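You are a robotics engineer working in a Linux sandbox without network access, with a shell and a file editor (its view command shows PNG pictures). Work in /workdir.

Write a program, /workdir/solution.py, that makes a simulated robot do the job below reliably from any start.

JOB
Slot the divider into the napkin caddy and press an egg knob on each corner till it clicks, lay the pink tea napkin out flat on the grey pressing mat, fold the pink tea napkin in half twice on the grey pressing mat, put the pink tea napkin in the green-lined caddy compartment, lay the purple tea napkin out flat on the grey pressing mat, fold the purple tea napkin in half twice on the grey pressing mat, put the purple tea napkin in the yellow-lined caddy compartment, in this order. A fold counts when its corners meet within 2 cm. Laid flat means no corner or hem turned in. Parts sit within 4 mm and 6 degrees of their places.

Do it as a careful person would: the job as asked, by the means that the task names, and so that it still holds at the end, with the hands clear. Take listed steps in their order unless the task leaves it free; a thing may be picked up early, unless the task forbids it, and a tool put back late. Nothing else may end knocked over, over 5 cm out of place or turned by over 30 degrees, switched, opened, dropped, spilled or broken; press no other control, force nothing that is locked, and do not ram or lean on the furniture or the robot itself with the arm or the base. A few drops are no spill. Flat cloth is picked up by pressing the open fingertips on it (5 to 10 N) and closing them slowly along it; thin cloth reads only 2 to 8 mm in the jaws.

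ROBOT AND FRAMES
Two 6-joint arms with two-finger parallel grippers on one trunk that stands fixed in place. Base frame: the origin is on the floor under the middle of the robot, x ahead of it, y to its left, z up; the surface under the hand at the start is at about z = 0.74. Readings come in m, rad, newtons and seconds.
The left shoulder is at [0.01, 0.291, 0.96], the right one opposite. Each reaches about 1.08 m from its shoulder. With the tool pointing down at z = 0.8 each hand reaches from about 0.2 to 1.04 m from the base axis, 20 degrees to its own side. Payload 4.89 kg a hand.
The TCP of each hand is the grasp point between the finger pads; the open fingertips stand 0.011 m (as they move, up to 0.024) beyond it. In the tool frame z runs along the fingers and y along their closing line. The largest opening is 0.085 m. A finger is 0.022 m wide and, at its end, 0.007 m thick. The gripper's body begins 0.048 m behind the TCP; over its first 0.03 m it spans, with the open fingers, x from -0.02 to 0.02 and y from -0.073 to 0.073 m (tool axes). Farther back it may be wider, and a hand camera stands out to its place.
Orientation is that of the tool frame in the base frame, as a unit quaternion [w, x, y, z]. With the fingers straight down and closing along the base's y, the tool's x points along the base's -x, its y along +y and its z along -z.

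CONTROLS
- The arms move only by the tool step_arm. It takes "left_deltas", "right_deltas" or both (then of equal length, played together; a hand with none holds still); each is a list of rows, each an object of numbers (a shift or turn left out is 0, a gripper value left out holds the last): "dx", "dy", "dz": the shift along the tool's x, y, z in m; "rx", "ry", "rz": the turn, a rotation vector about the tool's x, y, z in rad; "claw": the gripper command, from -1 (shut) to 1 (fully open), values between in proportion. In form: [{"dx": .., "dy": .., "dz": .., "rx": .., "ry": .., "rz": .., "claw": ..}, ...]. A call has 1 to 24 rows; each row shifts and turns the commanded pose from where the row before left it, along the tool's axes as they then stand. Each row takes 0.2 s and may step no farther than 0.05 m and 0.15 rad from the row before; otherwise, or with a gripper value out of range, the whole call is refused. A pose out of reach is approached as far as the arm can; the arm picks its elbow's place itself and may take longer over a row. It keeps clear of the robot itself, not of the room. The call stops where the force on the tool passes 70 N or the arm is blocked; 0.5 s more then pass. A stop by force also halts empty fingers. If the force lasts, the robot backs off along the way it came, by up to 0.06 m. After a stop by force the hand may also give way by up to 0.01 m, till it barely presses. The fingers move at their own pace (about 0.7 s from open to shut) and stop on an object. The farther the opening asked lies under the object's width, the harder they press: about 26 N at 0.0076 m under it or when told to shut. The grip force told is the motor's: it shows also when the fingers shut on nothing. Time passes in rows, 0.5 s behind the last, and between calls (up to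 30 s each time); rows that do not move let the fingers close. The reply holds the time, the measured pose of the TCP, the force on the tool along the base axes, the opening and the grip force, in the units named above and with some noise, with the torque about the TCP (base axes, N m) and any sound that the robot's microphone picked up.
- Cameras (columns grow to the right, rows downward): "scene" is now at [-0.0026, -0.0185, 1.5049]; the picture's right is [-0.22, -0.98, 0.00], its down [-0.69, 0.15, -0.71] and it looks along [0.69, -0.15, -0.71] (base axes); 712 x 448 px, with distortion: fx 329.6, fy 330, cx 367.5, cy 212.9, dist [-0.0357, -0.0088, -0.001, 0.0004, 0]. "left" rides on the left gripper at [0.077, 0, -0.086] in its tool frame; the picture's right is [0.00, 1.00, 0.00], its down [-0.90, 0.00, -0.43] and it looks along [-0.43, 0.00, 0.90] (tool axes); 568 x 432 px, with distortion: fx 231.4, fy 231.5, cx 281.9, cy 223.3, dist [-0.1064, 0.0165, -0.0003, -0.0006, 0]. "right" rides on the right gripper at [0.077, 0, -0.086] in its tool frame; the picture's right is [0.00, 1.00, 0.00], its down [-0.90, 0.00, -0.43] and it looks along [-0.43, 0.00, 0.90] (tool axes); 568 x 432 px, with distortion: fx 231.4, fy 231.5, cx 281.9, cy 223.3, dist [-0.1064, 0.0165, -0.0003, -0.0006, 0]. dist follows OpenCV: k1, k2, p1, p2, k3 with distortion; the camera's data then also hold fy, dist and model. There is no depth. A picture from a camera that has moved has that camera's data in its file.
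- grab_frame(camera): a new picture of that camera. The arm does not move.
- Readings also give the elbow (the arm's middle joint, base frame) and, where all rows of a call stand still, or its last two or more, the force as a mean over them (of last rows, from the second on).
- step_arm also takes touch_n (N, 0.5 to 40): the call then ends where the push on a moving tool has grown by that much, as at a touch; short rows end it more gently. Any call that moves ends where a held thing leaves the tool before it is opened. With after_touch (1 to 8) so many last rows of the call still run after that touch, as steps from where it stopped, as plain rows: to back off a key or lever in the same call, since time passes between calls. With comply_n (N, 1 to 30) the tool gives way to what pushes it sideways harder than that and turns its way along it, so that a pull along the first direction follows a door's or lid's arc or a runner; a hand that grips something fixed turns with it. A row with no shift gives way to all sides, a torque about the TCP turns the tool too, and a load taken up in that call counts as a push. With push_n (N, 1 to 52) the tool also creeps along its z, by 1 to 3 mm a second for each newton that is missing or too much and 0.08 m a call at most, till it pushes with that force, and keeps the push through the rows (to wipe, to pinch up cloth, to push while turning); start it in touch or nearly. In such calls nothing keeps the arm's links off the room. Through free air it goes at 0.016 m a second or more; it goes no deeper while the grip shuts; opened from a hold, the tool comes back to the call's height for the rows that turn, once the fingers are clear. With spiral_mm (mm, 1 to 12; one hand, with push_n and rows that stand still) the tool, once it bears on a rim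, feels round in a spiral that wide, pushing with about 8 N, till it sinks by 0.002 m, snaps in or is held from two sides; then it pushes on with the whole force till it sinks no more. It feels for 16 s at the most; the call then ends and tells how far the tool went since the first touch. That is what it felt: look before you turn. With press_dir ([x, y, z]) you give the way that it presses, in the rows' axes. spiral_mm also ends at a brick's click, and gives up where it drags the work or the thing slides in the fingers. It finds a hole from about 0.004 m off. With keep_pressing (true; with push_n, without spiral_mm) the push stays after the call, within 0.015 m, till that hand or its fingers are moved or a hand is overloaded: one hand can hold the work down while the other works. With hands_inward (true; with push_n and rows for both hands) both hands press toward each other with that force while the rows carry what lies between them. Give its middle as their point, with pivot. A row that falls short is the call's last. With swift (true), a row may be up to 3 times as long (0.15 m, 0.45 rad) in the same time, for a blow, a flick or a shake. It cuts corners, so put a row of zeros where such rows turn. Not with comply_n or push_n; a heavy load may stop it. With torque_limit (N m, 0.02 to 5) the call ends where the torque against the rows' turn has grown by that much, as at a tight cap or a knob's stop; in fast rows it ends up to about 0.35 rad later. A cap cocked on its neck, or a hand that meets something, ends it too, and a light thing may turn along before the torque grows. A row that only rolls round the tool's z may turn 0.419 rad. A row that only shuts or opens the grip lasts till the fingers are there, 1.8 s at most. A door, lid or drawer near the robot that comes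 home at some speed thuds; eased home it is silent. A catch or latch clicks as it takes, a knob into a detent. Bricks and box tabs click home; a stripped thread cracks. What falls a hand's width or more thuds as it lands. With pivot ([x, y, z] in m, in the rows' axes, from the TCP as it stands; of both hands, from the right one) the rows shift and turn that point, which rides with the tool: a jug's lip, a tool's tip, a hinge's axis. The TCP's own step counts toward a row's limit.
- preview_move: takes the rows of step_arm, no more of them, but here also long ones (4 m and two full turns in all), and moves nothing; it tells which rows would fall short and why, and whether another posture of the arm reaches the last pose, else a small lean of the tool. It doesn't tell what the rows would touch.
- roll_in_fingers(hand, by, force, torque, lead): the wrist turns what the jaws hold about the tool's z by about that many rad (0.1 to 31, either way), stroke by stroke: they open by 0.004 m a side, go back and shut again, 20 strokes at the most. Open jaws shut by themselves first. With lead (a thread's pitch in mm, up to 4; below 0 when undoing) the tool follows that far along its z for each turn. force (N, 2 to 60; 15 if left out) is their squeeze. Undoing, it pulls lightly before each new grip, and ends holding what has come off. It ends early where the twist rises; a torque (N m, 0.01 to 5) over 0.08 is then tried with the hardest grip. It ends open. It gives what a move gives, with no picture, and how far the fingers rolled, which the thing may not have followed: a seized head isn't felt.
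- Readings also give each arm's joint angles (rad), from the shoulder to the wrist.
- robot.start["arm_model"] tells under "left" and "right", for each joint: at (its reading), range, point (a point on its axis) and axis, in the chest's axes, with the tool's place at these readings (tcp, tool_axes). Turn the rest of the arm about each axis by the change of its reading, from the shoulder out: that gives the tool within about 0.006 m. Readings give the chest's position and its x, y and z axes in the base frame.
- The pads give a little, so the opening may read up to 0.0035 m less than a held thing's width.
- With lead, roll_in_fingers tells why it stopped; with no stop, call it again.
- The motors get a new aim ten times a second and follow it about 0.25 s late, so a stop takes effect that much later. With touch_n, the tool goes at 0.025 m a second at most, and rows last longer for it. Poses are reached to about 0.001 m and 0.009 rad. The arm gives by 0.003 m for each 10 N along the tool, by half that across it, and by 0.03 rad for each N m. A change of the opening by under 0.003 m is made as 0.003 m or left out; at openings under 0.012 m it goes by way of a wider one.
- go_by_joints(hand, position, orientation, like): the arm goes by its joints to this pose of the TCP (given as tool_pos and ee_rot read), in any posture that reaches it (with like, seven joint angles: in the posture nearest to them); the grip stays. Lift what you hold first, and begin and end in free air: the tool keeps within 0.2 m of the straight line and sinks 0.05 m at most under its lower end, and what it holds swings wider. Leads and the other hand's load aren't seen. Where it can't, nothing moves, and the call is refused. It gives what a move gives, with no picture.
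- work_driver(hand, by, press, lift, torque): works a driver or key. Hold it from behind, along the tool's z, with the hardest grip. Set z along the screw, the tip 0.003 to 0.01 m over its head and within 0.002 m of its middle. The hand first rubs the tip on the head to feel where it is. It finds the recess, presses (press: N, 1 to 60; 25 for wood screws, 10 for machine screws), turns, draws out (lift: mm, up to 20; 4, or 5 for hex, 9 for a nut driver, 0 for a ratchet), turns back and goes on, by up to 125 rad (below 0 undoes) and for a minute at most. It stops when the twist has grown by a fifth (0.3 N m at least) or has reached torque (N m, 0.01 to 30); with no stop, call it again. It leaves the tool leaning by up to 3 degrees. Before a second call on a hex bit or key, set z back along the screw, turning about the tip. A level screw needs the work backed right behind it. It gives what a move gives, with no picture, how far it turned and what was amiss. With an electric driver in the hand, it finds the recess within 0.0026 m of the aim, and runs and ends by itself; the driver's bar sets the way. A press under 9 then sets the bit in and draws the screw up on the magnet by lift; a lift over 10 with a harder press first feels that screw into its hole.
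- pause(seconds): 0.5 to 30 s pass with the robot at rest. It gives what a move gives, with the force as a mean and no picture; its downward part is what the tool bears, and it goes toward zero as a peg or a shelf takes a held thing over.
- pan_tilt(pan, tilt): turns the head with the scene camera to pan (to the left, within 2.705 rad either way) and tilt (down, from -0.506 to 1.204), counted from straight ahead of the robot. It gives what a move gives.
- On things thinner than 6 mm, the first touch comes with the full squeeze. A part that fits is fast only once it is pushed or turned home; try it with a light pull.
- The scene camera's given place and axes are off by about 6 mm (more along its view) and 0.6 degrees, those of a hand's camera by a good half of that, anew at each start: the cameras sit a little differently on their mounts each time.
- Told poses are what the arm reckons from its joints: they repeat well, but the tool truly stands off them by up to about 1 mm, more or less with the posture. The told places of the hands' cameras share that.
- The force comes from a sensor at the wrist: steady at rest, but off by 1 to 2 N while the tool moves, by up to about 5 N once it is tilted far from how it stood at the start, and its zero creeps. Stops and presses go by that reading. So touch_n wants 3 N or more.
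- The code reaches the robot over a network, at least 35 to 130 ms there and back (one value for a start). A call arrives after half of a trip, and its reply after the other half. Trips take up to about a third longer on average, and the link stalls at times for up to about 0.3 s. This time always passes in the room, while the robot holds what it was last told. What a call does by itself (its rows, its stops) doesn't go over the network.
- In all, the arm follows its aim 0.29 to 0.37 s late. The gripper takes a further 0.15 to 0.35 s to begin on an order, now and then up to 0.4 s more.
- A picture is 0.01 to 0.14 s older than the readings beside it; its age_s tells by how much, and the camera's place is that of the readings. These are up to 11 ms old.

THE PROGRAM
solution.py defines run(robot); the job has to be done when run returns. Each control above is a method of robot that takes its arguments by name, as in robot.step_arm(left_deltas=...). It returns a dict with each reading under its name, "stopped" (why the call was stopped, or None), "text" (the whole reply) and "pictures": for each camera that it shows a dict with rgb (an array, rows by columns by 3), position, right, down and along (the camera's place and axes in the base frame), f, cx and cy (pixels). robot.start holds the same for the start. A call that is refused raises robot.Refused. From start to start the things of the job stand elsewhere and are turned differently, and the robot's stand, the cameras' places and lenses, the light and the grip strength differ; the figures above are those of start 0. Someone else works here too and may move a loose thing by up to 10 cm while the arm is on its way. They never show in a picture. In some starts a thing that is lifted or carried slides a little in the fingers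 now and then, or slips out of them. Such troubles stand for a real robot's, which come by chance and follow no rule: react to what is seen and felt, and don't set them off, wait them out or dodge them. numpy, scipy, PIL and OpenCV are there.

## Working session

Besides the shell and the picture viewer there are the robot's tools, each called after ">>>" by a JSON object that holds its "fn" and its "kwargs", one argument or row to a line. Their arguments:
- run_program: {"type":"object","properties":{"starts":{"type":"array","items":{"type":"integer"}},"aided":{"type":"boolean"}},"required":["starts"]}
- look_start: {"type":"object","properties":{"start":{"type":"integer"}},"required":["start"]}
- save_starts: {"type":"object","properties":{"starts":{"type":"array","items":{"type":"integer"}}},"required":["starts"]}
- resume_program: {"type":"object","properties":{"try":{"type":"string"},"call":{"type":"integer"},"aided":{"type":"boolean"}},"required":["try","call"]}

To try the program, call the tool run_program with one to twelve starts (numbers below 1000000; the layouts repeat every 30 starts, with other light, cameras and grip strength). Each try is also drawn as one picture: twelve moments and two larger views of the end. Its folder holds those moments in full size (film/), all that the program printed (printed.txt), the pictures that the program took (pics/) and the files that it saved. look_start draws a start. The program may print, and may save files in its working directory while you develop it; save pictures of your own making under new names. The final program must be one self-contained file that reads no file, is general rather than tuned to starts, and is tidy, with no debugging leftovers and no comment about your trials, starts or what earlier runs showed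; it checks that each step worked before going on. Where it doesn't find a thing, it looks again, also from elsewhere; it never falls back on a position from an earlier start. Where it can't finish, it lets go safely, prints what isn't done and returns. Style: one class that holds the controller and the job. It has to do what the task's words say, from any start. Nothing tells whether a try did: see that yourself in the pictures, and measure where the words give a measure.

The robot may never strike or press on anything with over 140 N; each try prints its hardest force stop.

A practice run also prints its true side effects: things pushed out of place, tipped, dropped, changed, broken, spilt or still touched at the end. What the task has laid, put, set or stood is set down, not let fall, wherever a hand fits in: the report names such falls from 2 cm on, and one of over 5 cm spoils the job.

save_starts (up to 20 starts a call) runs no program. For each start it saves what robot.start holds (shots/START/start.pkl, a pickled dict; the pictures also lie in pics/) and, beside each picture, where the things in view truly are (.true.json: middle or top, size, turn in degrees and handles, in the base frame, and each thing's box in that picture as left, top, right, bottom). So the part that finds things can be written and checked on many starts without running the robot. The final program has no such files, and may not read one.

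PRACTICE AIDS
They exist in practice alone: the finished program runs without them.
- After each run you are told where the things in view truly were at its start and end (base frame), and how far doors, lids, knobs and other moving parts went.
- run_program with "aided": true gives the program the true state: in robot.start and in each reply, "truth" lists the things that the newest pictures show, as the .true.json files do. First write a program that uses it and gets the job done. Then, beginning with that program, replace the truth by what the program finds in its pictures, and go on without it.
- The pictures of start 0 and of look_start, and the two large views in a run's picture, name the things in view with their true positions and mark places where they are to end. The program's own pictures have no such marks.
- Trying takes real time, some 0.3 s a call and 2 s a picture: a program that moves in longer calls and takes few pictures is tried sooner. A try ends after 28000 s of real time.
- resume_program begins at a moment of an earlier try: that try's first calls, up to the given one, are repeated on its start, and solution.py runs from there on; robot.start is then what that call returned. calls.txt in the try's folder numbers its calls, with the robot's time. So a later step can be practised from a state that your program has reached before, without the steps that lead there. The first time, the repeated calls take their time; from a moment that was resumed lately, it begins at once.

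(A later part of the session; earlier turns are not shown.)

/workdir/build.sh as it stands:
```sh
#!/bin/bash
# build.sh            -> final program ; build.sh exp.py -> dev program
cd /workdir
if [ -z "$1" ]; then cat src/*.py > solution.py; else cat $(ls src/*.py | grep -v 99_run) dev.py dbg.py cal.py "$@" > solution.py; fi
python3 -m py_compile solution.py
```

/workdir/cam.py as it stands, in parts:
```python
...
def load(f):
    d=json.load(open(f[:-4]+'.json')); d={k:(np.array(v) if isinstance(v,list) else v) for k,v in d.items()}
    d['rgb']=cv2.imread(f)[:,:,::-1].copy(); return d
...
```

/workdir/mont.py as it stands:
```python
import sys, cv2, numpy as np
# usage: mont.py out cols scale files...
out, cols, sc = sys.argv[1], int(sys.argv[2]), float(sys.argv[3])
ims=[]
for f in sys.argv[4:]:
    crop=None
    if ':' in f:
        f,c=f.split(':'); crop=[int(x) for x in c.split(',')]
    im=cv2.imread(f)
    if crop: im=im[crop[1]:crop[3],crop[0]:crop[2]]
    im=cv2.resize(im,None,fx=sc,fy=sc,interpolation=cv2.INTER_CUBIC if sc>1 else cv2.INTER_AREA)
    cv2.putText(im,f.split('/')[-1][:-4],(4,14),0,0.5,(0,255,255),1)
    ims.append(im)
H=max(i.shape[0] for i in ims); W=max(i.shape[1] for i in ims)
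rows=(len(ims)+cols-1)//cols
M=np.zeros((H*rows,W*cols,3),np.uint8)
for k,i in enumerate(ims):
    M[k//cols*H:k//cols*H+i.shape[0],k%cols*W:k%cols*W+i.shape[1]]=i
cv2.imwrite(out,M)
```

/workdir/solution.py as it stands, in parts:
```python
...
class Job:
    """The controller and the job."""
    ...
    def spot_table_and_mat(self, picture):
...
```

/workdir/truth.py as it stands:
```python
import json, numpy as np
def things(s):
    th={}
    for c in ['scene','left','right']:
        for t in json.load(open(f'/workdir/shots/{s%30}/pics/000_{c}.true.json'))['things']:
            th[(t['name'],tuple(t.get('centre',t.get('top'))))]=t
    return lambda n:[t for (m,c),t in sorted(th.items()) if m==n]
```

View /workdir/runs/043_start1/film.png

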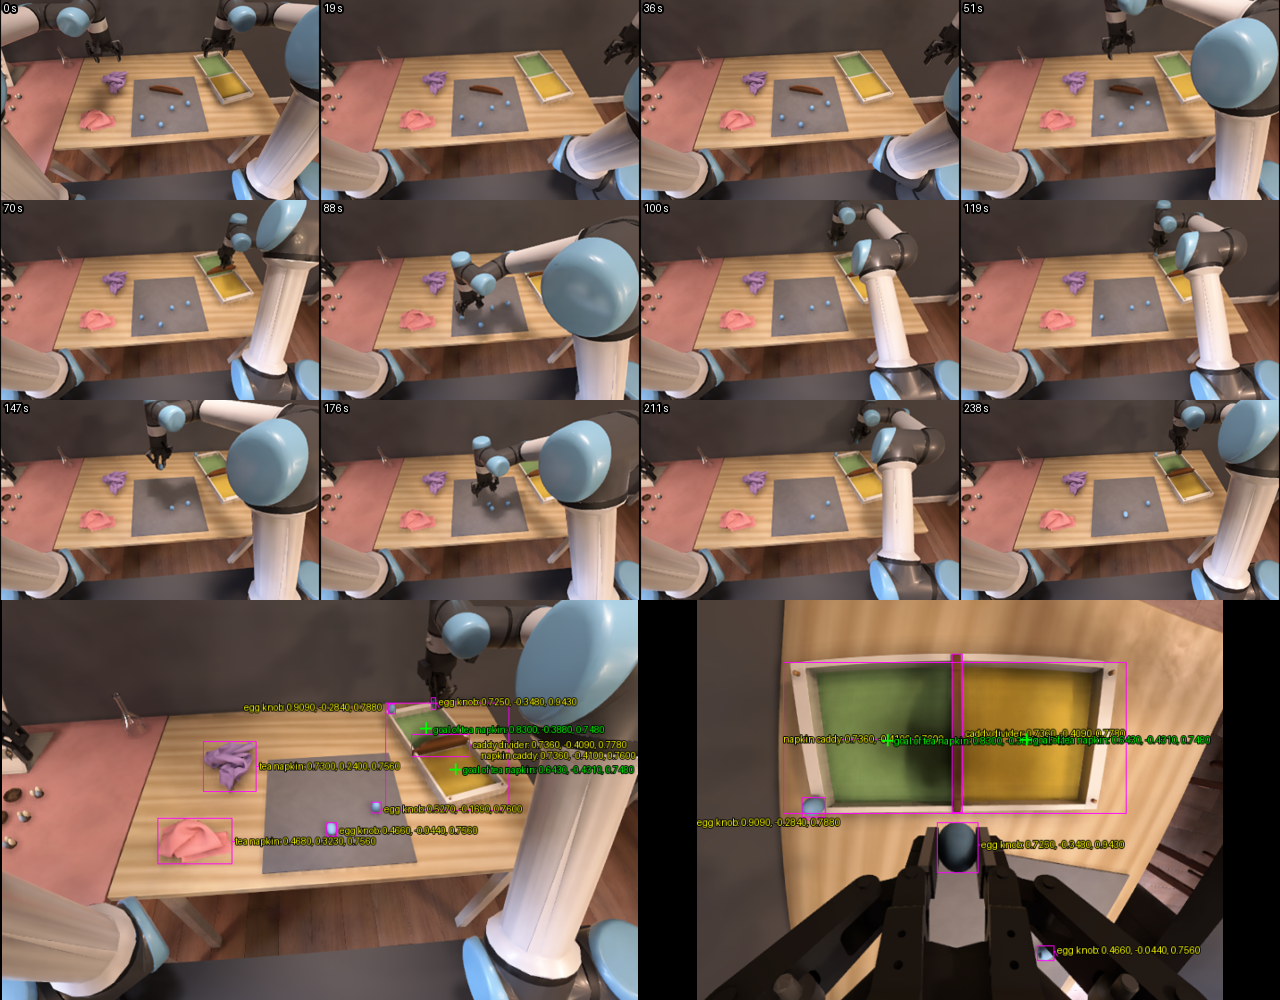

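```bash
cd /workdir && ./build.sh && cat > t6.py <<'E'
import pickle,runpy,numpy as np,cv2
from truth import things
np.set_printoptions(precision=3,suppress=True,linewidth=200)
G=runpy.run_path('solution.py'); Job=G['Job']
class R: pass
for s in range(30):
    r=R(); r.start=pickle.load(open(f'shots/{s}/start.pkl','rb')); j=Job(r)
    p=dict(r.start['pictures']['scene'],name='scene'); ok=j.spot_table_and_mat(p)
    T=things(s); c=T('napkin caddy')
    xs=np.sort(j.table[:,0]); ys=np.sort(j.table[:,1])
    out=''
    if c:
        c=c[0]; j.caddy=np.array([*c['centre'][:2],np.radians(c['turn'] if 'turn' in c else c.get('turn_deg',0))])
        out=f"caddy {j.caddy} {c['size']}"
    print(s,ok,'mat',j.mat,'x',xs,'y',ys,out)
print(c)
E
python3 t6.py
```

```text
0 True mat [ 0.71  -0.306  0.   ] x [0.474 0.474 1.15  1.15 ] y [-0.904 -0.904  0.244  0.244] caddy [ 0.802 -0.688  0.   ] [0.196, 0.412, 0.04]
1 True mat [ 0.534 -0.052  0.   ] x [0.3   0.311 0.98  0.991] y [-0.646 -0.639  0.491  0.497] caddy [ 0.735 -0.41   0.   ] [0.196, 0.412, 0.04]
2 True mat [ 0.597 -0.003 -0.014] x [0.357 0.378 1.022 1.043] y [-0.596 -0.584  0.539  0.551] caddy [ 0.704 -0.336  0.   ] [0.196, 0.412, 0.04]
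3 True mat [ 0.546 -0.116  0.   ] x [0.311 0.319 0.972 0.98 ] y [-0.709 -0.704  0.417  0.422] caddy [ 0.644 -0.491  0.   ] [0.196, 0.412, 0.04]
4 True mat [ 0.54 -0.1   0.  ] x [0.31 0.31 0.97 0.97] y [-0.684 -0.684  0.444  0.444] caddy [ 0.674 -0.429  0.   ] [0.196, 0.412, 0.04]
5 True mat [ 0.608 -0.05   0.   ] x [0.381 0.391 1.057 1.067] y [-0.647 -0.641  0.504  0.51 ] caddy [ 0.627 -0.412  0.   ] [0.196, 0.412, 0.04]
6 True mat [ 0.656 -0.104  0.   ] x [0.412 0.429 1.088 1.105] y [-0.697 -0.687  0.439  0.449] caddy [ 0.738 -0.451  0.   ] [0.196, 0.412, 0.04]
7 True mat [ 0.644 -0.074  0.   ] x [0.41  0.41  1.102 1.102] y [-0.676 -0.676  0.472  0.472] caddy [ 0.704 -0.407  0.   ] [0.196, 0.412, 0.04]
8 True mat [ 0.77 -0.01  0.  ] x [0.514 0.525 1.225 1.236] y [-0.614 -0.607  0.551  0.557] caddy [ 0.845 -0.401  0.   ] [0.196, 0.412, 0.04]
9 True mat [ 0.696 -0.072  0.   ] x [0.461 0.47  1.122 1.131] y [-0.666 -0.66   0.457  0.462] caddy [ 0.807 -0.439  0.   ] [0.196, 0.412, 0.04]
10 True mat [ 0.724 -0.068  0.   ] x [0.479 0.488 1.17  1.179] y [-0.673 -0.668  0.487  0.492] caddy [ 0.766 -0.389  0.   ] [0.196, 0.412, 0.04]
11 True mat [ 0.6   -0.002  0.   ] x [0.378 0.378 1.034 1.034] y [-0.58  -0.58   0.532  0.532] caddy [ 0.665 -0.361  0.   ] [0.196, 0.412, 0.04]
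12 True mat [0.638 0.042 0.   ] x [0.402 0.402 1.074 1.074] y [-0.548 -0.548  0.588  0.588] caddy [ 0.677 -0.351  0.   ] [0.196, 0.412, 0.04]
13 True mat [ 0.758 -0.156  0.   ] x [0.508 0.522 1.199 1.213] y [-0.754 -0.746  0.396  0.404] caddy [ 0.895 -0.465  0.   ] [0.196, 0.412, 0.04]
14 True mat [0.698 0.03  0.   ] x [0.45  0.473 1.12  1.143] y [-0.573 -0.559  0.567  0.58 ] caddy [ 0.79  -0.358  0.   ] [0.196, 0.412, 0.04]
15 True mat [ 0.664 -0.096  0.   ] x [0.416 0.428 1.098 1.109] y [-0.702 -0.695  0.455  0.462] caddy [ 0.693 -0.431  0.   ] [0.196, 0.412, 0.04]
16 True mat [ 0.612 -0.154  0.014] x [0.374 0.379 1.061 1.067] y [-0.751 -0.747  0.395  0.398] caddy [ 0.635 -0.536  0.   ] [0.196, 0.412, 0.04]
17 True mat [ 0.534 -0.004  0.   ] x [0.206 0.226 0.973 0.993] y [-0.608 -0.597  0.846  0.856] caddy [ 0.569 -0.325  0.   ] [0.196, 0.412, 0.04]
18 True mat [ 0.546 -0.164  0.   ] x [0.303 0.316 0.978 0.991] y [-0.761 -0.754  0.385  0.392] caddy [ 0.601 -0.489  0.   ] [0.196, 0.412, 0.04]
19 True mat [0.664 0.002 0.   ] x [0.421 0.428 1.1   1.106] y [-0.593 -0.589  0.552  0.556] caddy [ 0.766 -0.378  0.   ] [0.196, 0.412, 0.04]
20 True mat [ 0.602 -0.104  0.   ] x [0.366 0.366 1.05  1.05 ] y [-0.696 -0.696  0.44   0.44 ] caddy [ 0.647 -0.512  0.   ] [0.196, 0.412, 0.04]
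21 True mat [ 0.596 -0.1    0.   ] x [0.37  0.37  1.026 1.026] y [-0.676 -0.676  0.44   0.44 ] caddy [ 0.641 -0.494  0.   ] [0.196, 0.412, 0.04]
22 True mat [ 0.646 -0.108  0.   ] x [0.418 0.418 1.094 1.094] y [-0.7  -0.7   0.44  0.44] caddy [ 0.715 -0.496  0.   ] [0.196, 0.412, 0.04]
23 True mat [ 0.562 -0.052  0.   ] x [0.322 0.322 1.022 1.022] y [-0.66 -0.66  0.5   0.5 ] caddy [ 0.604 -0.44   0.   ] [0.196, 0.412, 0.04]
24 True mat [ 0.638 -0.15  -0.016] x [0.402 0.402 1.07  1.07 ] y [-0.732 -0.732  0.392  0.392] caddy [ 0.766 -0.554  0.   ] [0.196, 0.412, 0.04]
25 True mat [ 0.61  -0.156  0.   ] x [0.362 0.376 1.044 1.058] y [-0.763 -0.755  0.385  0.393] caddy [ 0.648 -0.555  0.   ] [0.196, 0.412, 0.04]
26 True mat [0.556 0.008 0.   ] x [0.311 0.328 0.994 1.011] y [-0.582 -0.572  0.554  0.564] caddy [ 0.625 -0.426  0.   ] [0.196, 0.412, 0.04]
27 True mat [0.652 0.054 0.   ] x [0.142 0.142 1.098 1.098] y [-0.552 -0.552  0.708  0.708] caddy [ 0.757 -0.3    0.   ] [0.196, 0.412, 0.04]
28 True mat [ 0.754 -0.13   0.   ] x [0.522 0.522 1.19  1.19 ] y [-0.704 -0.704  0.424  0.424] caddy [ 0.85  -0.475  0.   ] [0.196, 0.412, 0.04]
29 True mat [0.604 0.004 0.   ] x [0.366 0.373 1.034 1.041] y [-0.589 -0.584  0.549  0.553] caddy [ 0.718 -0.39   0.   ] [0.196, 0.412, 0.04]
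{'name': 'napkin caddy', 'centre': [0.718, -0.39, 0.76], 'size': [0.196, 0.412, 0.04], 'yaw': -111.0, 'tilt': 0, 'foot_top_z': [0.74, 0.78], 'box': [102, 131, 232, 342]}
```

```bash
cd /workdir && grep -n "divider" runs/043_start17/log.txt; cat > t7.py <<'E'
import pickle,runpy,numpy as np,cv2
from truth import things
np.set_printoptions(precision=3,suppress=True,linewidth=200)
G=runpy.run_path('solution.py'); Job=G['Job']
class R: pass
r=R(); r.start=pickle.load(open(f'shots/17/start.pkl','rb')); j=Job(r)
print([t['centre'] for t in things(17)('egg knob')], things(17)('napkin caddy'))
E
python3 t7.py; ls runs/043_start17/pics | tail -8; python3 mont.py tmp/m.png 3 0.9 $(ls runs/043_start17/pics/*.png | tail -3) shots/17/pics/000_scene.png shots/27/pics/000_scene.png
```

```text
13:divider [ 0.6446 -0.0119  1.5341] 0.797 caddy [ 0.5677 -0.3248  3.0691]
[[0.469, 0.046, 0.76], [0.491, -0.088, 0.76], [0.603, -0.046, 0.76], [0.686, -0.087, 0.76]] [{'name': 'napkin caddy', 'centre': [0.569, -0.325, 0.76], 'size': [0.196, 0.412, 0.04], 'yaw': -94.0, 'tilt': 0, 'foot_top_z': [0.74, 0.78], 'box': [112, -16, 298, 256]}]
028_right.json
028_right.png
049_right.json
049_right.png
052_right.json
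052_right.png
054_right.json
054_right.png
```

View /workdir/tmp/m.png

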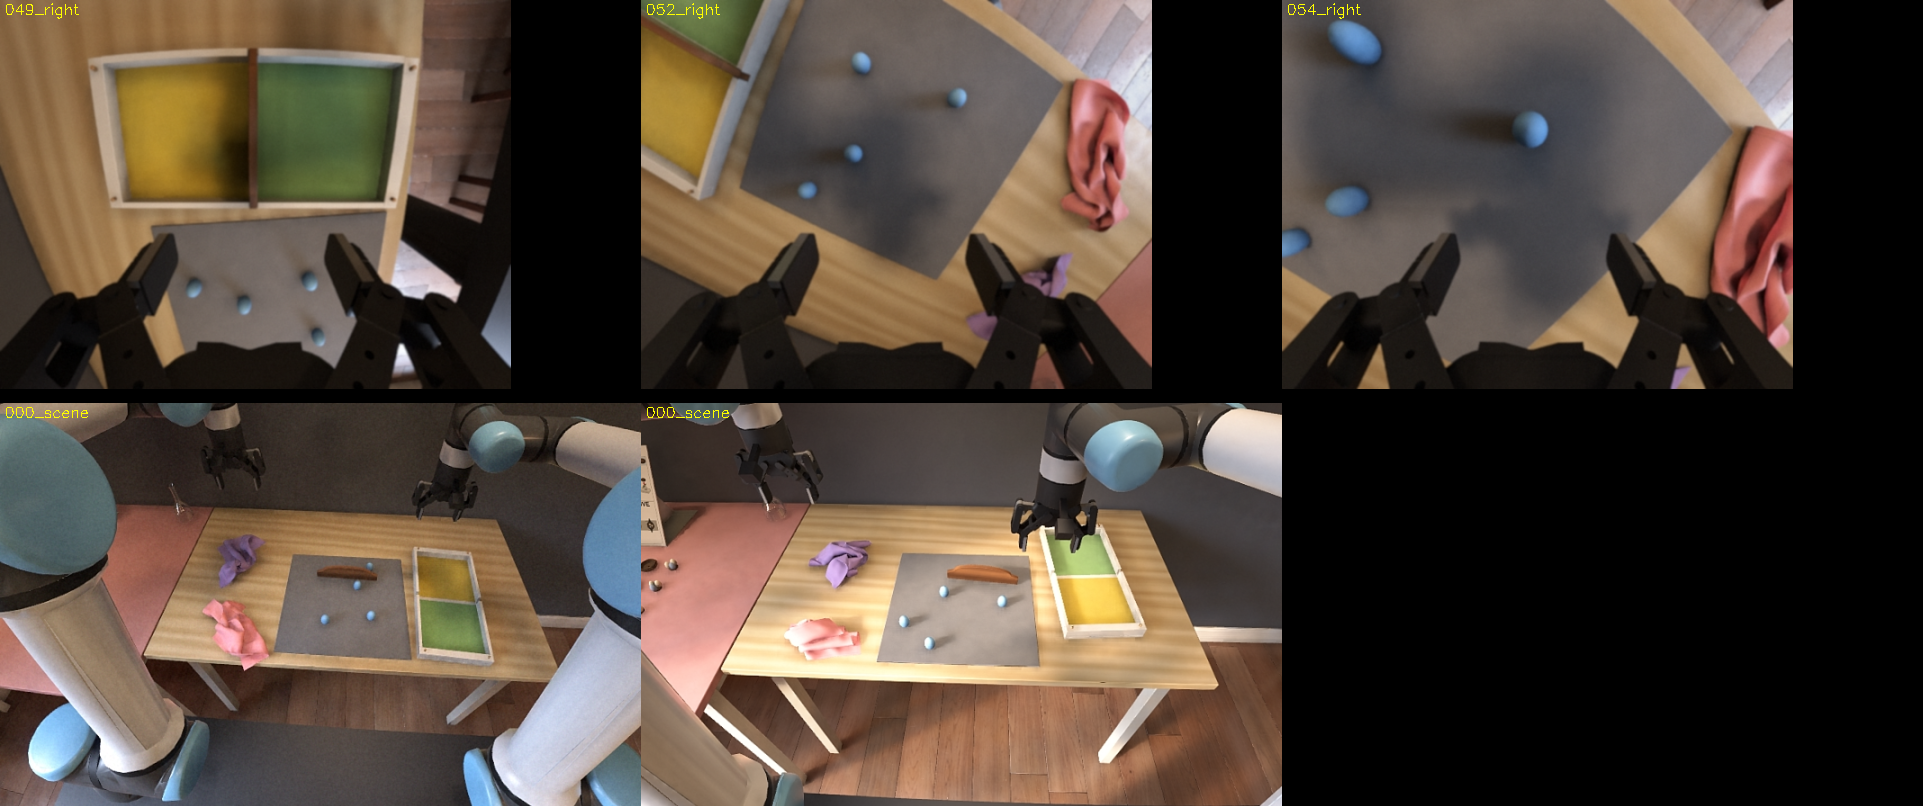

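```bash
cd /workdir && awk '/^DRAW 7/,0' runs/043_start13/log.txt | sed -E "s/'stops so far[^']*'//; s/np\.[a-z0-9]+//g" | cut -c1-250
```

```text
DRAW 7 pink spread 0.97 (0.97, 0.765, [[0.602, 0.005, 0.75], [0.888, -0.026, 0.762], [0.88, -0.303, 0.752], [0.595, -0.284, 0.763]]) {'left': [0.6, -0.04, -1.62, 0.0], 'right': [0.59, -0.24, 1.52, 0.0]} ('fold', False)
  . t=453.7/587 n20 l 0.6003 -0.0389 0.7973 f+0.3+0.0-0.4 o26.5 g0 r 0.5931 -0.2443 0.8003 f-0.2+0.2+0.5 o26.1 g0  
  . t=454.9/589 n2 l 0.6002 -0.0384 0.7694 f-1.2+1.1+4.2 o26.9 g1 r 0.5936 -0.2442 0.7713 f-0.3-0.2+0.7 o26.1 g0  
  . t=456.2/591 n3 l 0.6001 -0.0384 0.7694 f-0.8+1.1+4.9 o26.9 g0 r 0.5937 -0.2443 0.7693 f-1.1-0.3+7.0 o26.5 g1 {'push_n': 6.0} 
  . t=458.4/596 n2 l 0.6076 -0.0394 0.7707 f+0.3+0.9+0.3 o12.1 g0 r 0.5998 -0.2448 0.7696 f-0.4-0.1+2.2 o14.0 g1 {'push_n': 6.0} ['stopped in row 2 (right hand): the held thing left the tool']
  . t=459.9/600 n4 l 0.6136 -0.0400 0.7729 f+0.2-2.9+7.3 o1.2 g40 r 0.6051 -0.2443 0.7698 f-1.5+2.5+4.1 o1.2 g39 {'push_n': 6.0} 
  . t=461.1/603 n2 l 0.6133 -0.0398 0.7803 f+0.1-2.6-0.8 o1.2 g40 r 0.6051 -0.2444 0.7792 f-0.3+2.8-0.1 o1.2 g40  
  . t=463.2/608 n7 l 0.5637 -0.0448 1.0781 f-0.4-2.9-1.0 o1.2 g40 r 0.5605 -0.2502 1.0769 f-0.4+2.9+0.0 o1.2 g40  
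  . t=465.7/614 n9 l 0.4734 -0.0552 0.8439 f+0.8-3.2-0.2 o1.2 g40 r 0.4758 -0.2603 0.8422 f-0.4+3.2+0.4 o1.2 g40  
  . t=470.3/625 n19 l 0.7454 -0.0558 0.8961 f+0.6-1.9+0.1 o1.2 g40 r 0.7476 -0.2612 0.8950 f+0.2+3.1+0.2 o1.2 g40  
lower [[ 0.5738 -0.0292]
 [ 0.5848 -0.3152]] expected 0.5928234442403734 -0.15821129207690615 held [[-0.0162  0.1481]
 [-0.0162 -0.1484]]
TRUE  [[0.742, -0.019, 0.872], [0.581, -0.027, 0.751], [0.587, -0.315, 0.746], [0.754, -0.299, 0.887]] 0.6 0.887 sides 202 288 219 281 diag 357 350
  . t=473.7/636 n12 l 0.5886 -0.0685 0.7803 f+0.3-3.2+0.3 o1.2 g40 r 0.5987 -0.2741 0.7782 f-0.3+2.9+0.5 o1.2 g40  
TRUE  [[0.588, -0.047, 0.776], [0.58, -0.026, 0.751], [0.587, -0.315, 0.746], [0.598, -0.312, 0.771]] 0.47 0.776 sides 34 289 27 265 diag 270 287
  . t=475.1/640 n1 l 0.5891 -0.0682 0.7798 f+0.2-0.1-0.9 o16.4 g0 r 0.5997 -0.2743 0.7784 f-0.5+0.0+0.4 o16.4 g0  
  . t=476.2/643 n2 l 0.5871 -0.0686 0.8198 f+0.2+0.0-0.8 o16.4 g0 r 0.5973 -0.2750 0.8182 f-0.4+0.0-0.2 o16.4 g0  
  . t=480.6/646 n18 l 0.4602 0.5599 1.0793 f+0.1+0.2-0.8 o16.4 g0  
  . t=484.1/649 n14 r 0.8088 -0.1486 1.0692 f-0.4-0.5+0.3 o85.0 g0  
TRUE fold1 [[0.565, -0.047, 0.768], [0.58, -0.027, 0.75], [0.587, -0.315, 0.746], [0.59, -0.316, 0.755]] 0.48 0.771 sides 31 288 10 270 diag 270 289
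box [0.3051 0.1578]
  . t=488.1/652 n15 r 0.4596 -0.5598 1.0777 f-0.1+0.3+0.3 o85.0 g0  
DRAW 8 pink spread 0.48 (0.48, 0.771, [[0.565, -0.047, 0.768], [0.58, -0.027, 0.75], [0.587, -0.315, 0.746], [0.59, -0.316, 0.755]]) {'left': [0.7, -0.02, -2.97, 0.15], 'right': [0.59, -0.02, 0.17, 0.15]} ('fold', True)
  . t=494.6/658 n24 l 0.7518 0.0942 0.8395 f+0.0-0.7-0.9 o36.3 g0 r 0.5401 -0.1575 0.8383 f-0.6+0.0+0.5 o36.3 g0  
  . t=496.4/659 n5 l 0.7023 -0.0282 0.7999 f-0.4-0.8-0.7 o36.3 g0 r 0.5902 -0.0342 0.7988 f-0.1+0.0+0.7 o36.3 g0  
  . t=497.6/660 n2 l 0.7025 -0.0280 0.7710 f-1.3+0.0+1.3 o36.3 g0 r 0.5899 -0.0343 0.7706 f-0.3+0.0+1.0 o36.3 g0  
  . t=498.9/664 n3 l 0.7024 -0.0284 0.7706 f-0.2+1.6+10.7 o36.7 g1 r 0.5900 -0.0346 0.7703 f-3.9+0.7+9.4 o36.7 g1 {'push_n': 10.0} 
  . t=500.7/668 n2 l 0.7029 -0.0337 0.7711 f-0.3+7.3+11.4 o20.7 g4 r 0.5901 -0.0400 0.7711 f-2.2+5.4+11.0 o19.1 g3 {'push_n': 10.0} 
  . t=502.9/675 n4 l 0.7030 -0.0451 0.7707 f-0.7+3.6+7.4 o2.0 g40 r 0.5922 -0.0525 0.7710 f-1.2-0.9+10.7 o2.0 g40 {'push_n': 10.0} 
  . t=504.0/679 n2 l 0.7032 -0.0462 0.7778 f-0.6-0.3-1.2 o2.0 g39 r 0.5914 -0.0523 0.7773 f+0.4+0.1-0.1 o2.0 g41  
  . t=506.1/687 n7 l 0.6272 -0.0500 1.0681 f-0.3-0.6-1.3 o2.0 g40 r 0.5460 -0.1250 1.0689 f-0.2+0.3+0.1 o2.0 g40  
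  . t=509.2/700 n12 l 0.4805 -0.1043 0.8448 f-0.9+0.0-1.1 o2.0 g40 r 0.4674 -0.2138 0.8449 f-0.4+1.0+0.6 o2.0 g40  
  . t=513.8/719 n19 l 0.7927 -0.1033 0.8850 f-0.8-1.2-0.9 o2.0 g40 r 0.7786 -0.2151 0.8839 f+0.3+2.2+0.5 o2.0 g40  
lower [[ 0.6218 -0.0602]
 [ 0.6048 -0.2052]] expected 0.6328234442403734 -0.15821129207690615 held [[-0.0237  0.0689]
 [-0.0237 -0.0873]]
TRUE  [[0.772, -0.239, 0.871], [0.78, -0.224, 0.86], [0.61, -0.188, 0.754], [0.605, -0.205, 0.746]] 0.32 0.878 sides 20 204 19 211 diag 206 210
  . t=517.2/737 n12 l 0.6321 -0.0682 0.7722 f-2.5+2.1-0.8 o2.0 g40 r 0.6066 -0.1771 0.7714 f-0.2+1.9+0.8 o1.6 g39  
TRUE  [[0.611, -0.203, 0.759], [0.625, -0.185, 0.755], [0.609, -0.188, 0.749], [0.605, -0.205, 0.746]] 0.26 0.767 sides 23 17 18 14 diag 18 30
  . t=518.6/742 n1 l 0.6323 -0.0682 0.7725 f-2.0+2.3+1.0 o15.6 g0 r 0.6066 -0.1772 0.7718 f-0.2+1.1+1.9 o15.6 g0  
  . t=519.7/744 n2 l 0.6030 -0.0621 0.7981 f-2.6+2.9-1.8 o16.0 g0 r 0.5763 -0.1831 0.7968 f-0.2+1.5-0.4 o15.6 g0  
  . t=524.5/747 n20 l 0.4584 0.5586 1.0813 f-0.1-0.5-0.6 o16.0 g0  
  . t=528.4/749 n16 r 0.8086 -0.1490 1.0689 f-0.2-0.3+0.0 o85.0 g0  
TRUE fold2 [[0.61, -0.208, 0.746], [0.617, -0.184, 0.753], [0.606, -0.188, 0.752], [0.605, -0.205, 0.746]] 0.26 0.766 sides 26 12 18 6 diag 21 25
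box [0.1643 0.1541]
  . t=532.4/753 n15 r 0.8820 -0.4042 0.9482 f-0.2+0.1+0.3 o85.0 g0  
DRAW 9 pink spread 0.26 (0.26, 0.766, [[0.61, -0.208, 0.746], [0.617, -0.184, 0.753], [0.606, -0.188, 0.752], [0.605, -0.205, 0.746]]) {'right': [0.76, -0.15, 1.44, 0.0]} ('stow',)
  . t=536.3/756 n10 r 0.7457 -0.1533 0.7980 f-0.3+0.0+1.0 o35.9 g0  
  . t=537.4/758 n2 r 0.7455 -0.1533 0.7694 f-1.0-0.1+2.0 o35.9 g0  
  . t=538.7/761 n3 r 0.7459 -0.1534 0.7689 f-0.3-1.2+8.1 o36.3 g1 {'push_n': 10.0} 
  . t=539.8/765 n2 r 0.7390 -0.1523 0.7699 f+1.4-0.9+8.6 o19.5 g1 {'push_n': 10.0} 
  . t=542.0/775 n4 r 0.7288 -0.1498 0.7712 f+1.4+1.0+12.5 o2.7 g40 {'push_n': 10.0} 
  . t=543.1/780 n2 r 0.7271 -0.1508 0.7759 f+0.1+0.4+0.5 o2.3 g39  
  . t=547.4/798 n18 r 0.7776 -0.3493 0.9399 f-0.7+0.8-0.2 o2.3 g40  
TRUE  [[0.692, -0.342, 0.815], [0.72, -0.35, 0.799], [0.711, -0.351, 0.792], [0.718, -0.392, 0.787]] 0.08 0.934 sides 33 11 42 63 diag 31 44
  . t=550.9/812 n13 r 0.8078 -0.5374 0.7866 f-0.5+0.4+0.2 o2.3 g39  
  . t=552.2/816 n1 r 0.8079 -0.5373 0.7865 f-0.4+0.3+0.4 o16.4 g0  
  . t=553.3/819 n2 r 0.8087 -0.5403 0.8272 f-0.4+0.2-0.3 o16.4 g0  
  . t=555.6/820 n8 r 0.8530 -0.4951 1.0717 f-0.5-0.3+0.2 o85.0 g0  
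DRAW 10 pink spread 0.25 (0.26, 0.772, [[0.705, -0.454, 0.757], [0.733, -0.435, 0.758], [0.721, -0.433, 0.756], [0.703, -0.438, 0.749]]) {} ()
END 555.6 821.077853679657
```

```bash
cd /workdir && python3 mont.py tmp/m.png 4 1.2 runs/043_start5/d02.png runs/043_start5/d03.png runs/043_start5/d05.png runs/043_start5/d06.png runs/043_start5/d07.png runs/043_start2/d03.png runs/043_start2/d05.png runs/043_start2/d06.png runs/043_start2/d07.png runs/043_start0/d05.png runs/043_start0/d06.png runs/043_start0/d07.png; awk '/^DRAW 5/,/^DRAW 7/' runs/043_start5/log.txt | sed -E "s/'stops so far[^']*'//; s/np\.[a-z0-9]+//g" | cut -c1-250 | grep -v "o85"
```

```text
DRAW 5 pink spread 0.53 (0.53, 0.769, [[0.551, 0.1, 0.748], [0.509, -0.059, 0.748], [0.721, -0.082, 0.766], [0.824, 0.039, 0.753]]) {'left': [0.71, -0.11, -0.24, -0.15], 'right': [0.55, -0.07, -0.24, 0.15]} (1.8058645116205492, True)
  . t=358.0/400 n21 l 0.7114 -0.1011 0.8002 f+0.3-0.7+1.3 o26.5 g0 r 0.5430 -0.0650 0.8023 f-0.9-1.6+0.6 o26.5 g0  []
  . t=359.3/401 n2 l 0.7113 -0.1010 0.7718 f-0.2-0.5+1.6 o26.5 g0 r 0.5430 -0.0649 0.7729 f+0.1-1.3+0.3 o26.5 g0  []
  . t=360.7/404 n3 l 0.7114 -0.1011 0.7716 f-1.3+0.6+6.3 o26.5 g0 r 0.5434 -0.0649 0.7713 f-4.7-1.9+9.1 o26.7 g1 {'push_n': 6.0} []
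  . t=362.5/407 n2 l 0.7135 -0.0957 0.7719 f+0.1-1.7+5.5 o14.5 g0 r 0.5449 -0.0592 0.7715 f-2.4-3.7+6.3 o14.0 g1 {'push_n': 6.0} []
  . t=364.8/413 n4 l 0.7145 -0.0891 0.7722 f+0.6-1.3+6.8 o0.0 g34 r 0.5467 -0.0522 0.7716 f-1.1-3.3+5.3 o0.0 g34 {'push_n': 6.0} []
  . t=366.0/416 n2 l 0.7145 -0.0886 0.7802 f+0.0-0.7+0.8 o0.0 g35 r 0.5463 -0.0519 0.7805 f-0.6-1.6+0.4 o0.0 g34  [, 'stopped in row 2 (left hand): the held thing left the tool']
  . t=367.4/417 n1 l 0.7147 -0.0886 0.7804 f+0.6-0.5+0.5 o16.0 g0 r 0.5463 -0.0518 0.7807 f-0.5-1.7+0.4 o16.0 g0  []
  . t=368.6/418 n2 l 0.7196 -0.0922 0.8198 f+0.1-0.6+0.5 o16.0 g0 r 0.5403 -0.0526 0.8203 f-1.0-0.7+0.0 o16.0 g0  []
  . t=372.6/420 n16 r 0.4592 -0.5605 1.0797 f-0.3-0.8+0.0 o16.0 g0  []
DRAW 6 pink spread 0.51 (0.51, 0.767, [[0.551, 0.1, 0.748], [0.516, -0.057, 0.752], [0.717, -0.081, 0.751], [0.824, 0.039, 0.753]]) {'left': [0.59, 0.09, -0.19, 0.0], 'right': [0.75, 0.06, 2.95, 0.0]} (-1.3806528557613496, True)
  . t=385.9/428 n24 l 0.5544 0.1711 0.8399 f-0.1+0.1+0.2 o26.0 g0 r 0.7816 -0.0280 0.8399 f-0.4-1.1-0.1 o26.0 g0  []
  . t=387.6/430 n4 l 0.5873 0.0855 0.7999 f+0.3-0.1+0.1 o26.0 g0 r 0.7492 0.0581 0.7993 f-0.4-0.8+0.8 o26.0 g0  []
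  . t=388.8/431 n2 l 0.5879 0.0853 0.7710 f+0.0-0.4+0.4 o26.0 g0 r 0.7495 0.0581 0.7704 f-0.1-1.5+0.9 o26.0 g0  []
  . t=390.2/433 n3 l 0.5879 0.0852 0.7703 f-1.6-0.1+7.3 o26.0 g0 r 0.7496 0.0585 0.7702 f-0.9-1.8+6.7 o26.0 g0 {'push_n': 6.0} []
  . t=392.0/438 n2 l 0.5869 0.0810 0.7704 f+0.2+2.5+5.4 o14.0 g0 r 0.7481 0.0537 0.7704 f+0.0+2.6+7.0 o14.5 g1 {'push_n': 6.0} []
  . t=393.7/443 n4 l 0.5853 0.0727 0.7706 f+2.1+2.0+5.0 o1.3 g43 r 0.7465 0.0468 0.7708 f-1.9+1.7+5.2 o0.0 g41 {'push_n': 6.0} []
  . t=394.8/446 n2 l 0.5852 0.0731 0.7790 f+0.0+0.0-0.1 o1.3 g43 r 0.7468 0.0453 0.7783 f-0.5-1.3+0.4 o0.0 g32  [, 'stopped in row 2 (right hand): the held thing left the tool']
  . t=396.4/449 n1 l 0.5852 0.0731 0.7791 f+0.2+0.0-0.1 o16.0 g0 r 0.7466 0.0453 0.7785 f-0.6-1.1+0.3 o16.0 g0  []
  . t=397.6/451 n2 l 0.5852 0.0747 0.8188 f+0.0-0.4-0.4 o16.0 g0 r 0.7471 0.0470 0.8183 f+0.3-0.6-0.8 o16.0 g0  []
  . t=403.2/454 n24 r 0.4594 -0.5597 1.0805 f-0.8-0.8+0.5 o16.0 g0  []
  . t=404.5/454 n2 r 0.4596 -0.5595 1.0804 f-0.4-0.8+0.6 o16.0 g0  []
DRAW 7 pink spread 0.49 (0.49, 0.767, [[0.557, 0.093, 0.756], [0.516, -0.057, 0.752], [0.717, -0.08, 0.752], [0.821, 0.042, 0.753]]) {'left': [0.6, 0.09, -0.21, 0.0], 'right': [0.79, 0.05, 2.94, 0.0]} (-1.364804990119065, True)
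```

View /workdir/tmp/m.png

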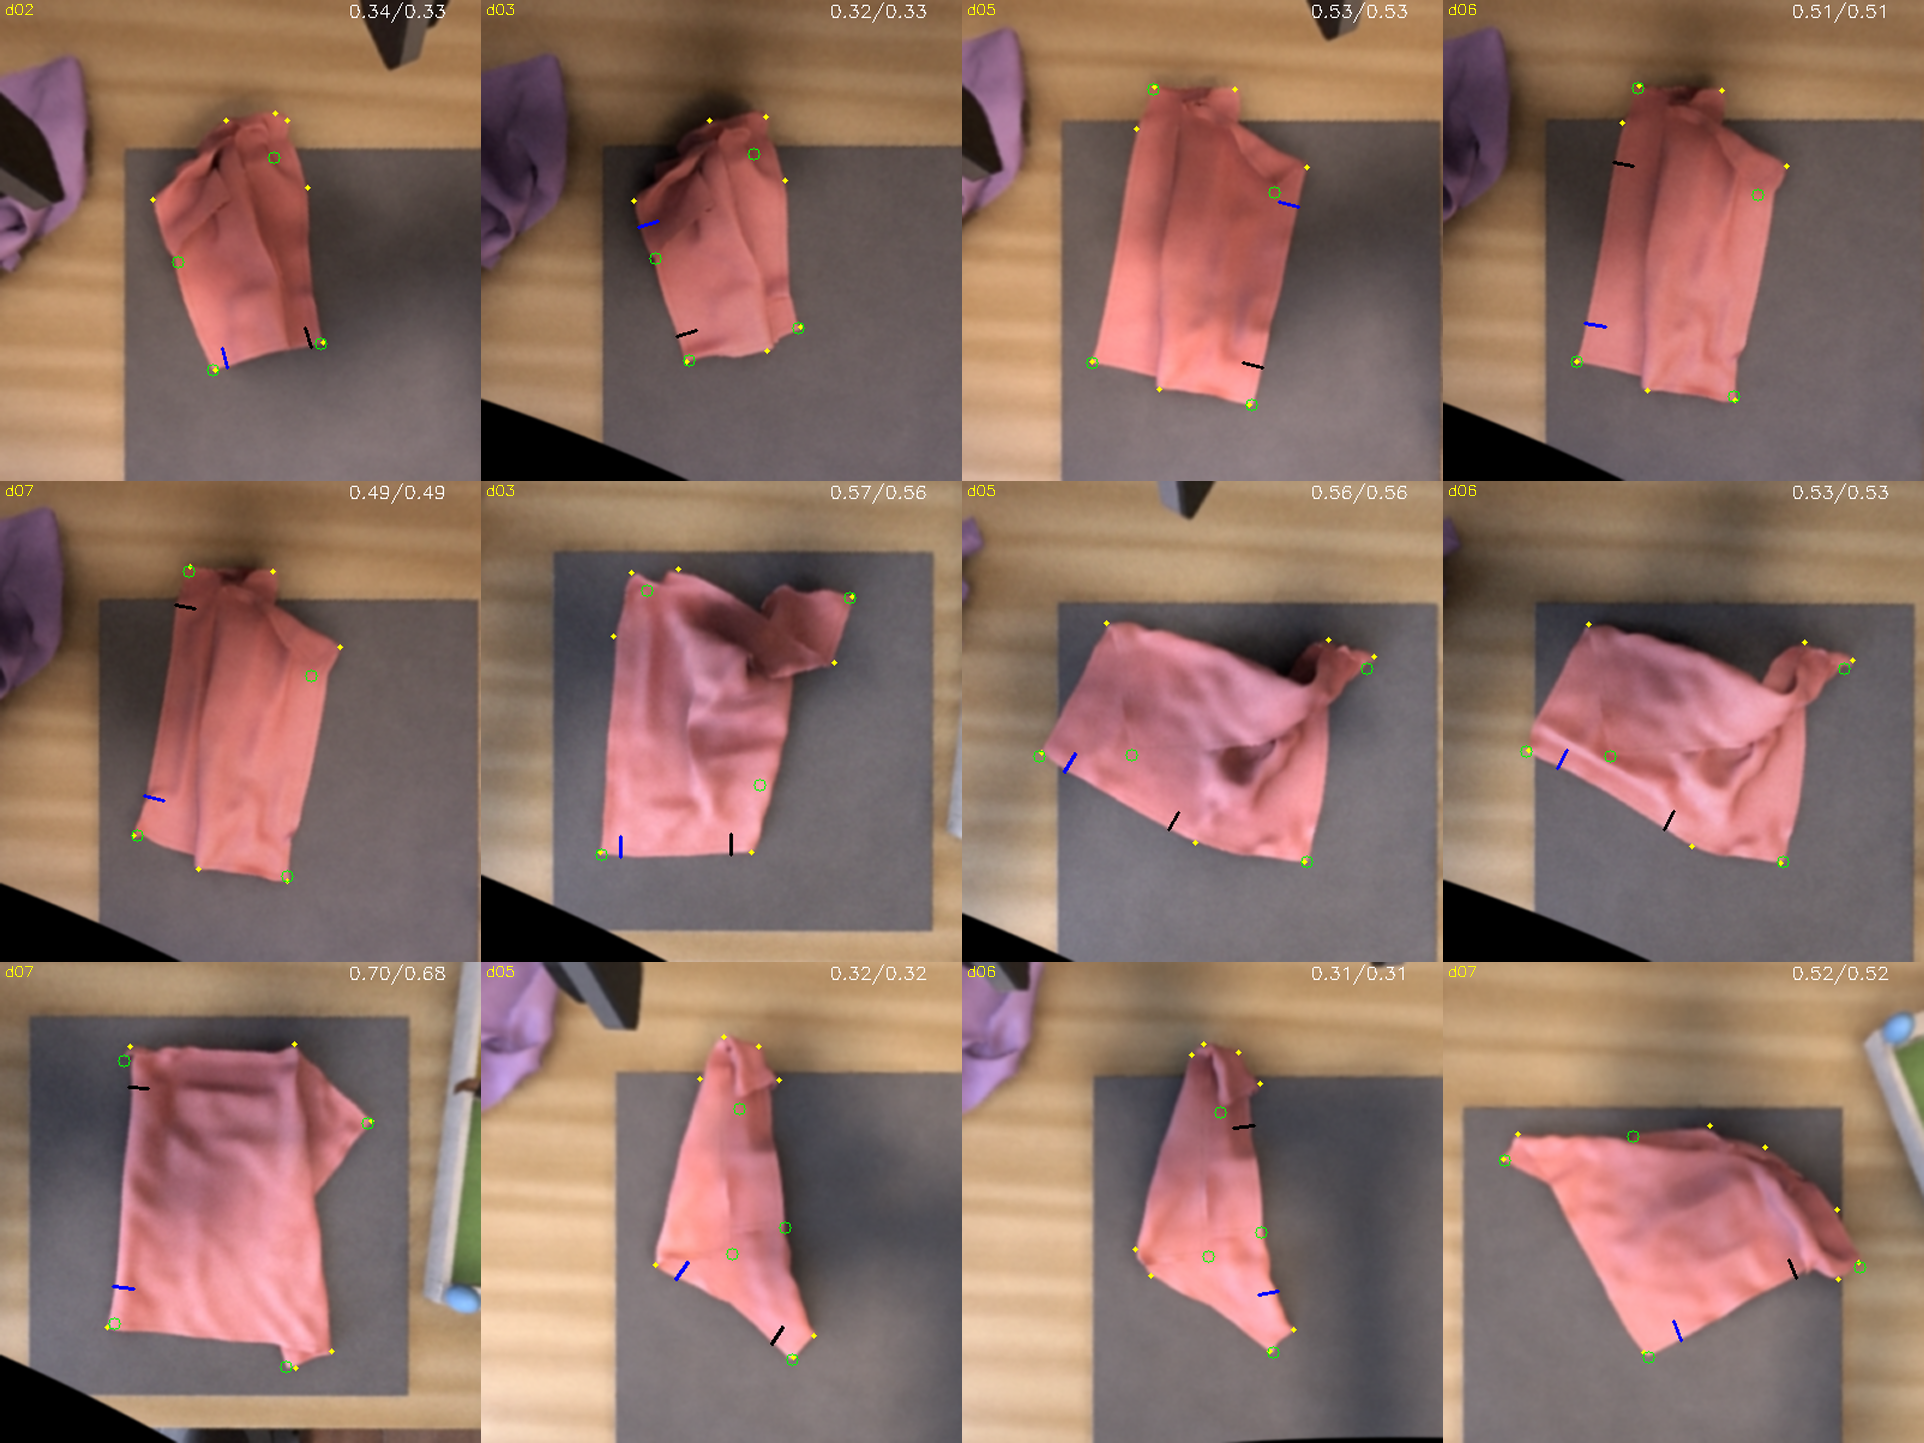

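```bash
cd /workdir && grep -h -B2 -A1 -E "blocked|would meet" runs/043_start*/log.txt | sed -E "s/'stops so far[^']*'//; s/np\.[a-z0-9]+//g; s/\[\[.*\]\]//" | cut -c1-330; head -3 runs/043_start13/calls.txt | cut -c1-300; grep -h CAL runs/043_start*/log.txt | cut -c1-330
```

```text
  . t=278.7/298 n12 r 0.4596 -0.5599 1.0812 f-0.4-0.2-0.2 o85.3 g0  
DRAW 2 pink spread 0.34 (0.34, 0.775, ) {'left': [0.61, -0.22, -1.28, 0.0], 'right': [0.62, -0.28, 1.86, 0.0]} (-0.29145679447786677, False)
  . t=284.1/301 n21 l 0.6069 -0.1641 0.8372 f-0.2+1.1-0.9 o25.6 g0 r 0.6331 -0.3309 0.8422 f-0.9-0.5-0.4 o26.5 g0  [, 'stopped in row 20 (left hand): the arm was blocked (arm near the other arm)']
  . t=285.4/302 n1 l 0.6078 -0.1614 0.8383 f-0.4+0.3-0.6 o15.5 g0 r 0.6331 -0.3327 0.8421 f-0.5+0.1-0.1 o16.4 g0  []
--
DRAW 3 pink spread 0.34 (0.34, 0.775, ) {'left': [0.69, -0.18, -2.81, 0.0], 'right': [0.62, -0.2, 0.33, 0.0]} (1.2364678193859717, False)
  . t=306.5/317 n24 l 0.7037 -0.1338 0.8404 f+0.1-0.3+0.5 o25.6 g0 r 0.6012 -0.2523 0.8396 f-0.6-1.0-0.4 o26.0 g0  []
  . t=307.3/318 n3 l 0.7031 -0.1359 0.8404 f+0.1+1.2-0.2 o25.6 g0 r 0.6021 -0.2501 0.8397 f-0.5-0.7-0.5 o26.0 g0  [, 'stopped in row 2 (left hand): the arm was blocked (arm near the other arm)']
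  . t=308.6/319 n1 l 0.7034 -0.1350 0.8403 f+0.0+0.2-0.2 o15.5 g0 r 0.6020 -0.2512 0.8397 f-0.4-0.1-0.2 o16.0 g0  []
--
  . t=352.6/428 n4 l 0.6791 -0.2305 0.7701 f-1.0-1.4+5.0 o1.6 g40 r 0.8837 -0.2402 0.7700 f-1.6-1.7+6.5 o2.3 g8 {'push_n': 6.0} 
  . t=353.7/430 n2 l 0.6789 -0.2288 0.7770 f+0.4+0.7-0.5 o1.6 g40 r 0.8835 -0.2392 0.7778 f+0.1-0.3-0.5 o2.3 g8  
  . t=354.9/433 n8 l 0.6682 -0.2157 0.8562 f+0.9+0.4+0.0 o1.6 g40 r 0.8705 -0.2439 0.8401 f-0.1+0.3+0.0 o2.3 g8  ['right hand out of reach, approached as far as the arm can: row 2 (row 2: the arm would meet the other arm; short by 0.01']
  . t=356.2/436 n1 l 0.6683 -0.2158 0.8565 f+0.6+0.5-0.3 o15.6 g0 r 0.8706 -0.2436 0.8402 f+0.1-0.2-0.1 o16.4 g0  
--
DRAW 3 pink spread 0.32 (0.33, 0.783, ) {'left': [0.71, 0.1, -2.82, 0.0], 'right': [0.6, 0.06, 0.32, 0.0]} (1.2527770983649127, False)
  . t=293.5/317 n24 l 0.7375 0.1594 0.8408 f+0.1+0.5+0.0 o25.5 g0 r 0.5784 -0.0147 0.8404 f-1.0-1.0-0.2 o26.0 g0  
  . t=294.6/318 n4 l 0.7296 0.1361 0.8408 f+0.2+0.1+0.4 o25.5 g0 r 0.5879 0.0081 0.8401 f-0.7-0.2-0.5 o26.0 g0  [, 'stopped in row 3 (left hand): the arm was blocked (arm near the other arm)']
  . t=296.0/319 n1 l 0.7300 0.1366 0.8408 f-0.1+0.0+0.2 o15.5 g0 r 0.5880 0.0072 0.8404 f-0.6-0.8-0.2 o16.0 g0  []
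1 3.1 s step_arm
2 3.2 s grab_frame
3 7.8 s step_arm
CAL {'mat': [0.7040984012842538, -0.307346448180403, -0.0012822336911525987], 'table': [[0.46947962045669556, -0.8973042964935303], [1.1463143825531006, -0.9078800678253174], [1.164306402206421, 0.24358880519866943], [0.4874715805053711, 0.25416457653045654]], 'caddy': [0.803863746167756, -0.6873877287297143, 0.377762408713629],
CAL {'mat': [0.7528234442403734, -0.15821129207690615, -0.0022469334955660734], 'table': [[0.5260000228881836, -0.7480000257492065], [1.2100000381469727, -0.7480000257492065], [1.2100000381469727, 0.3999999761581421], [0.5260000228881836, 0.3999999761581421]], 'caddy': [0.8939987392993761, -0.46527630022326577, -2.98415021115552
CAL {'mat': [0.6039897224477989, -0.008498735854221867, -0.002151624228103205], 'table': [[0.3572169542312622, -0.5836310982704163], [1.0192267894744873, -0.5981808304786682], [1.0442079305648804, 0.5384569764137268], [0.3821980953216553, 0.5530067086219788]], 'caddy': [0.7066252009831682, -0.3363130168524543, 3.0194580889088005
CAL {'mat': [0.6034918304303877, -0.05828322467769761, -0.0003253271730895138], 'table': [[0.3838801085948944, -0.6430879235267639], [1.0573360919952393, -0.6460679173469543], [1.062424659729004, 0.5039450526237488], [0.38896870613098145, 0.5069250464439392]], 'caddy': [0.6275318847237933, -0.41274896421700924, 2.935789539106018
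```

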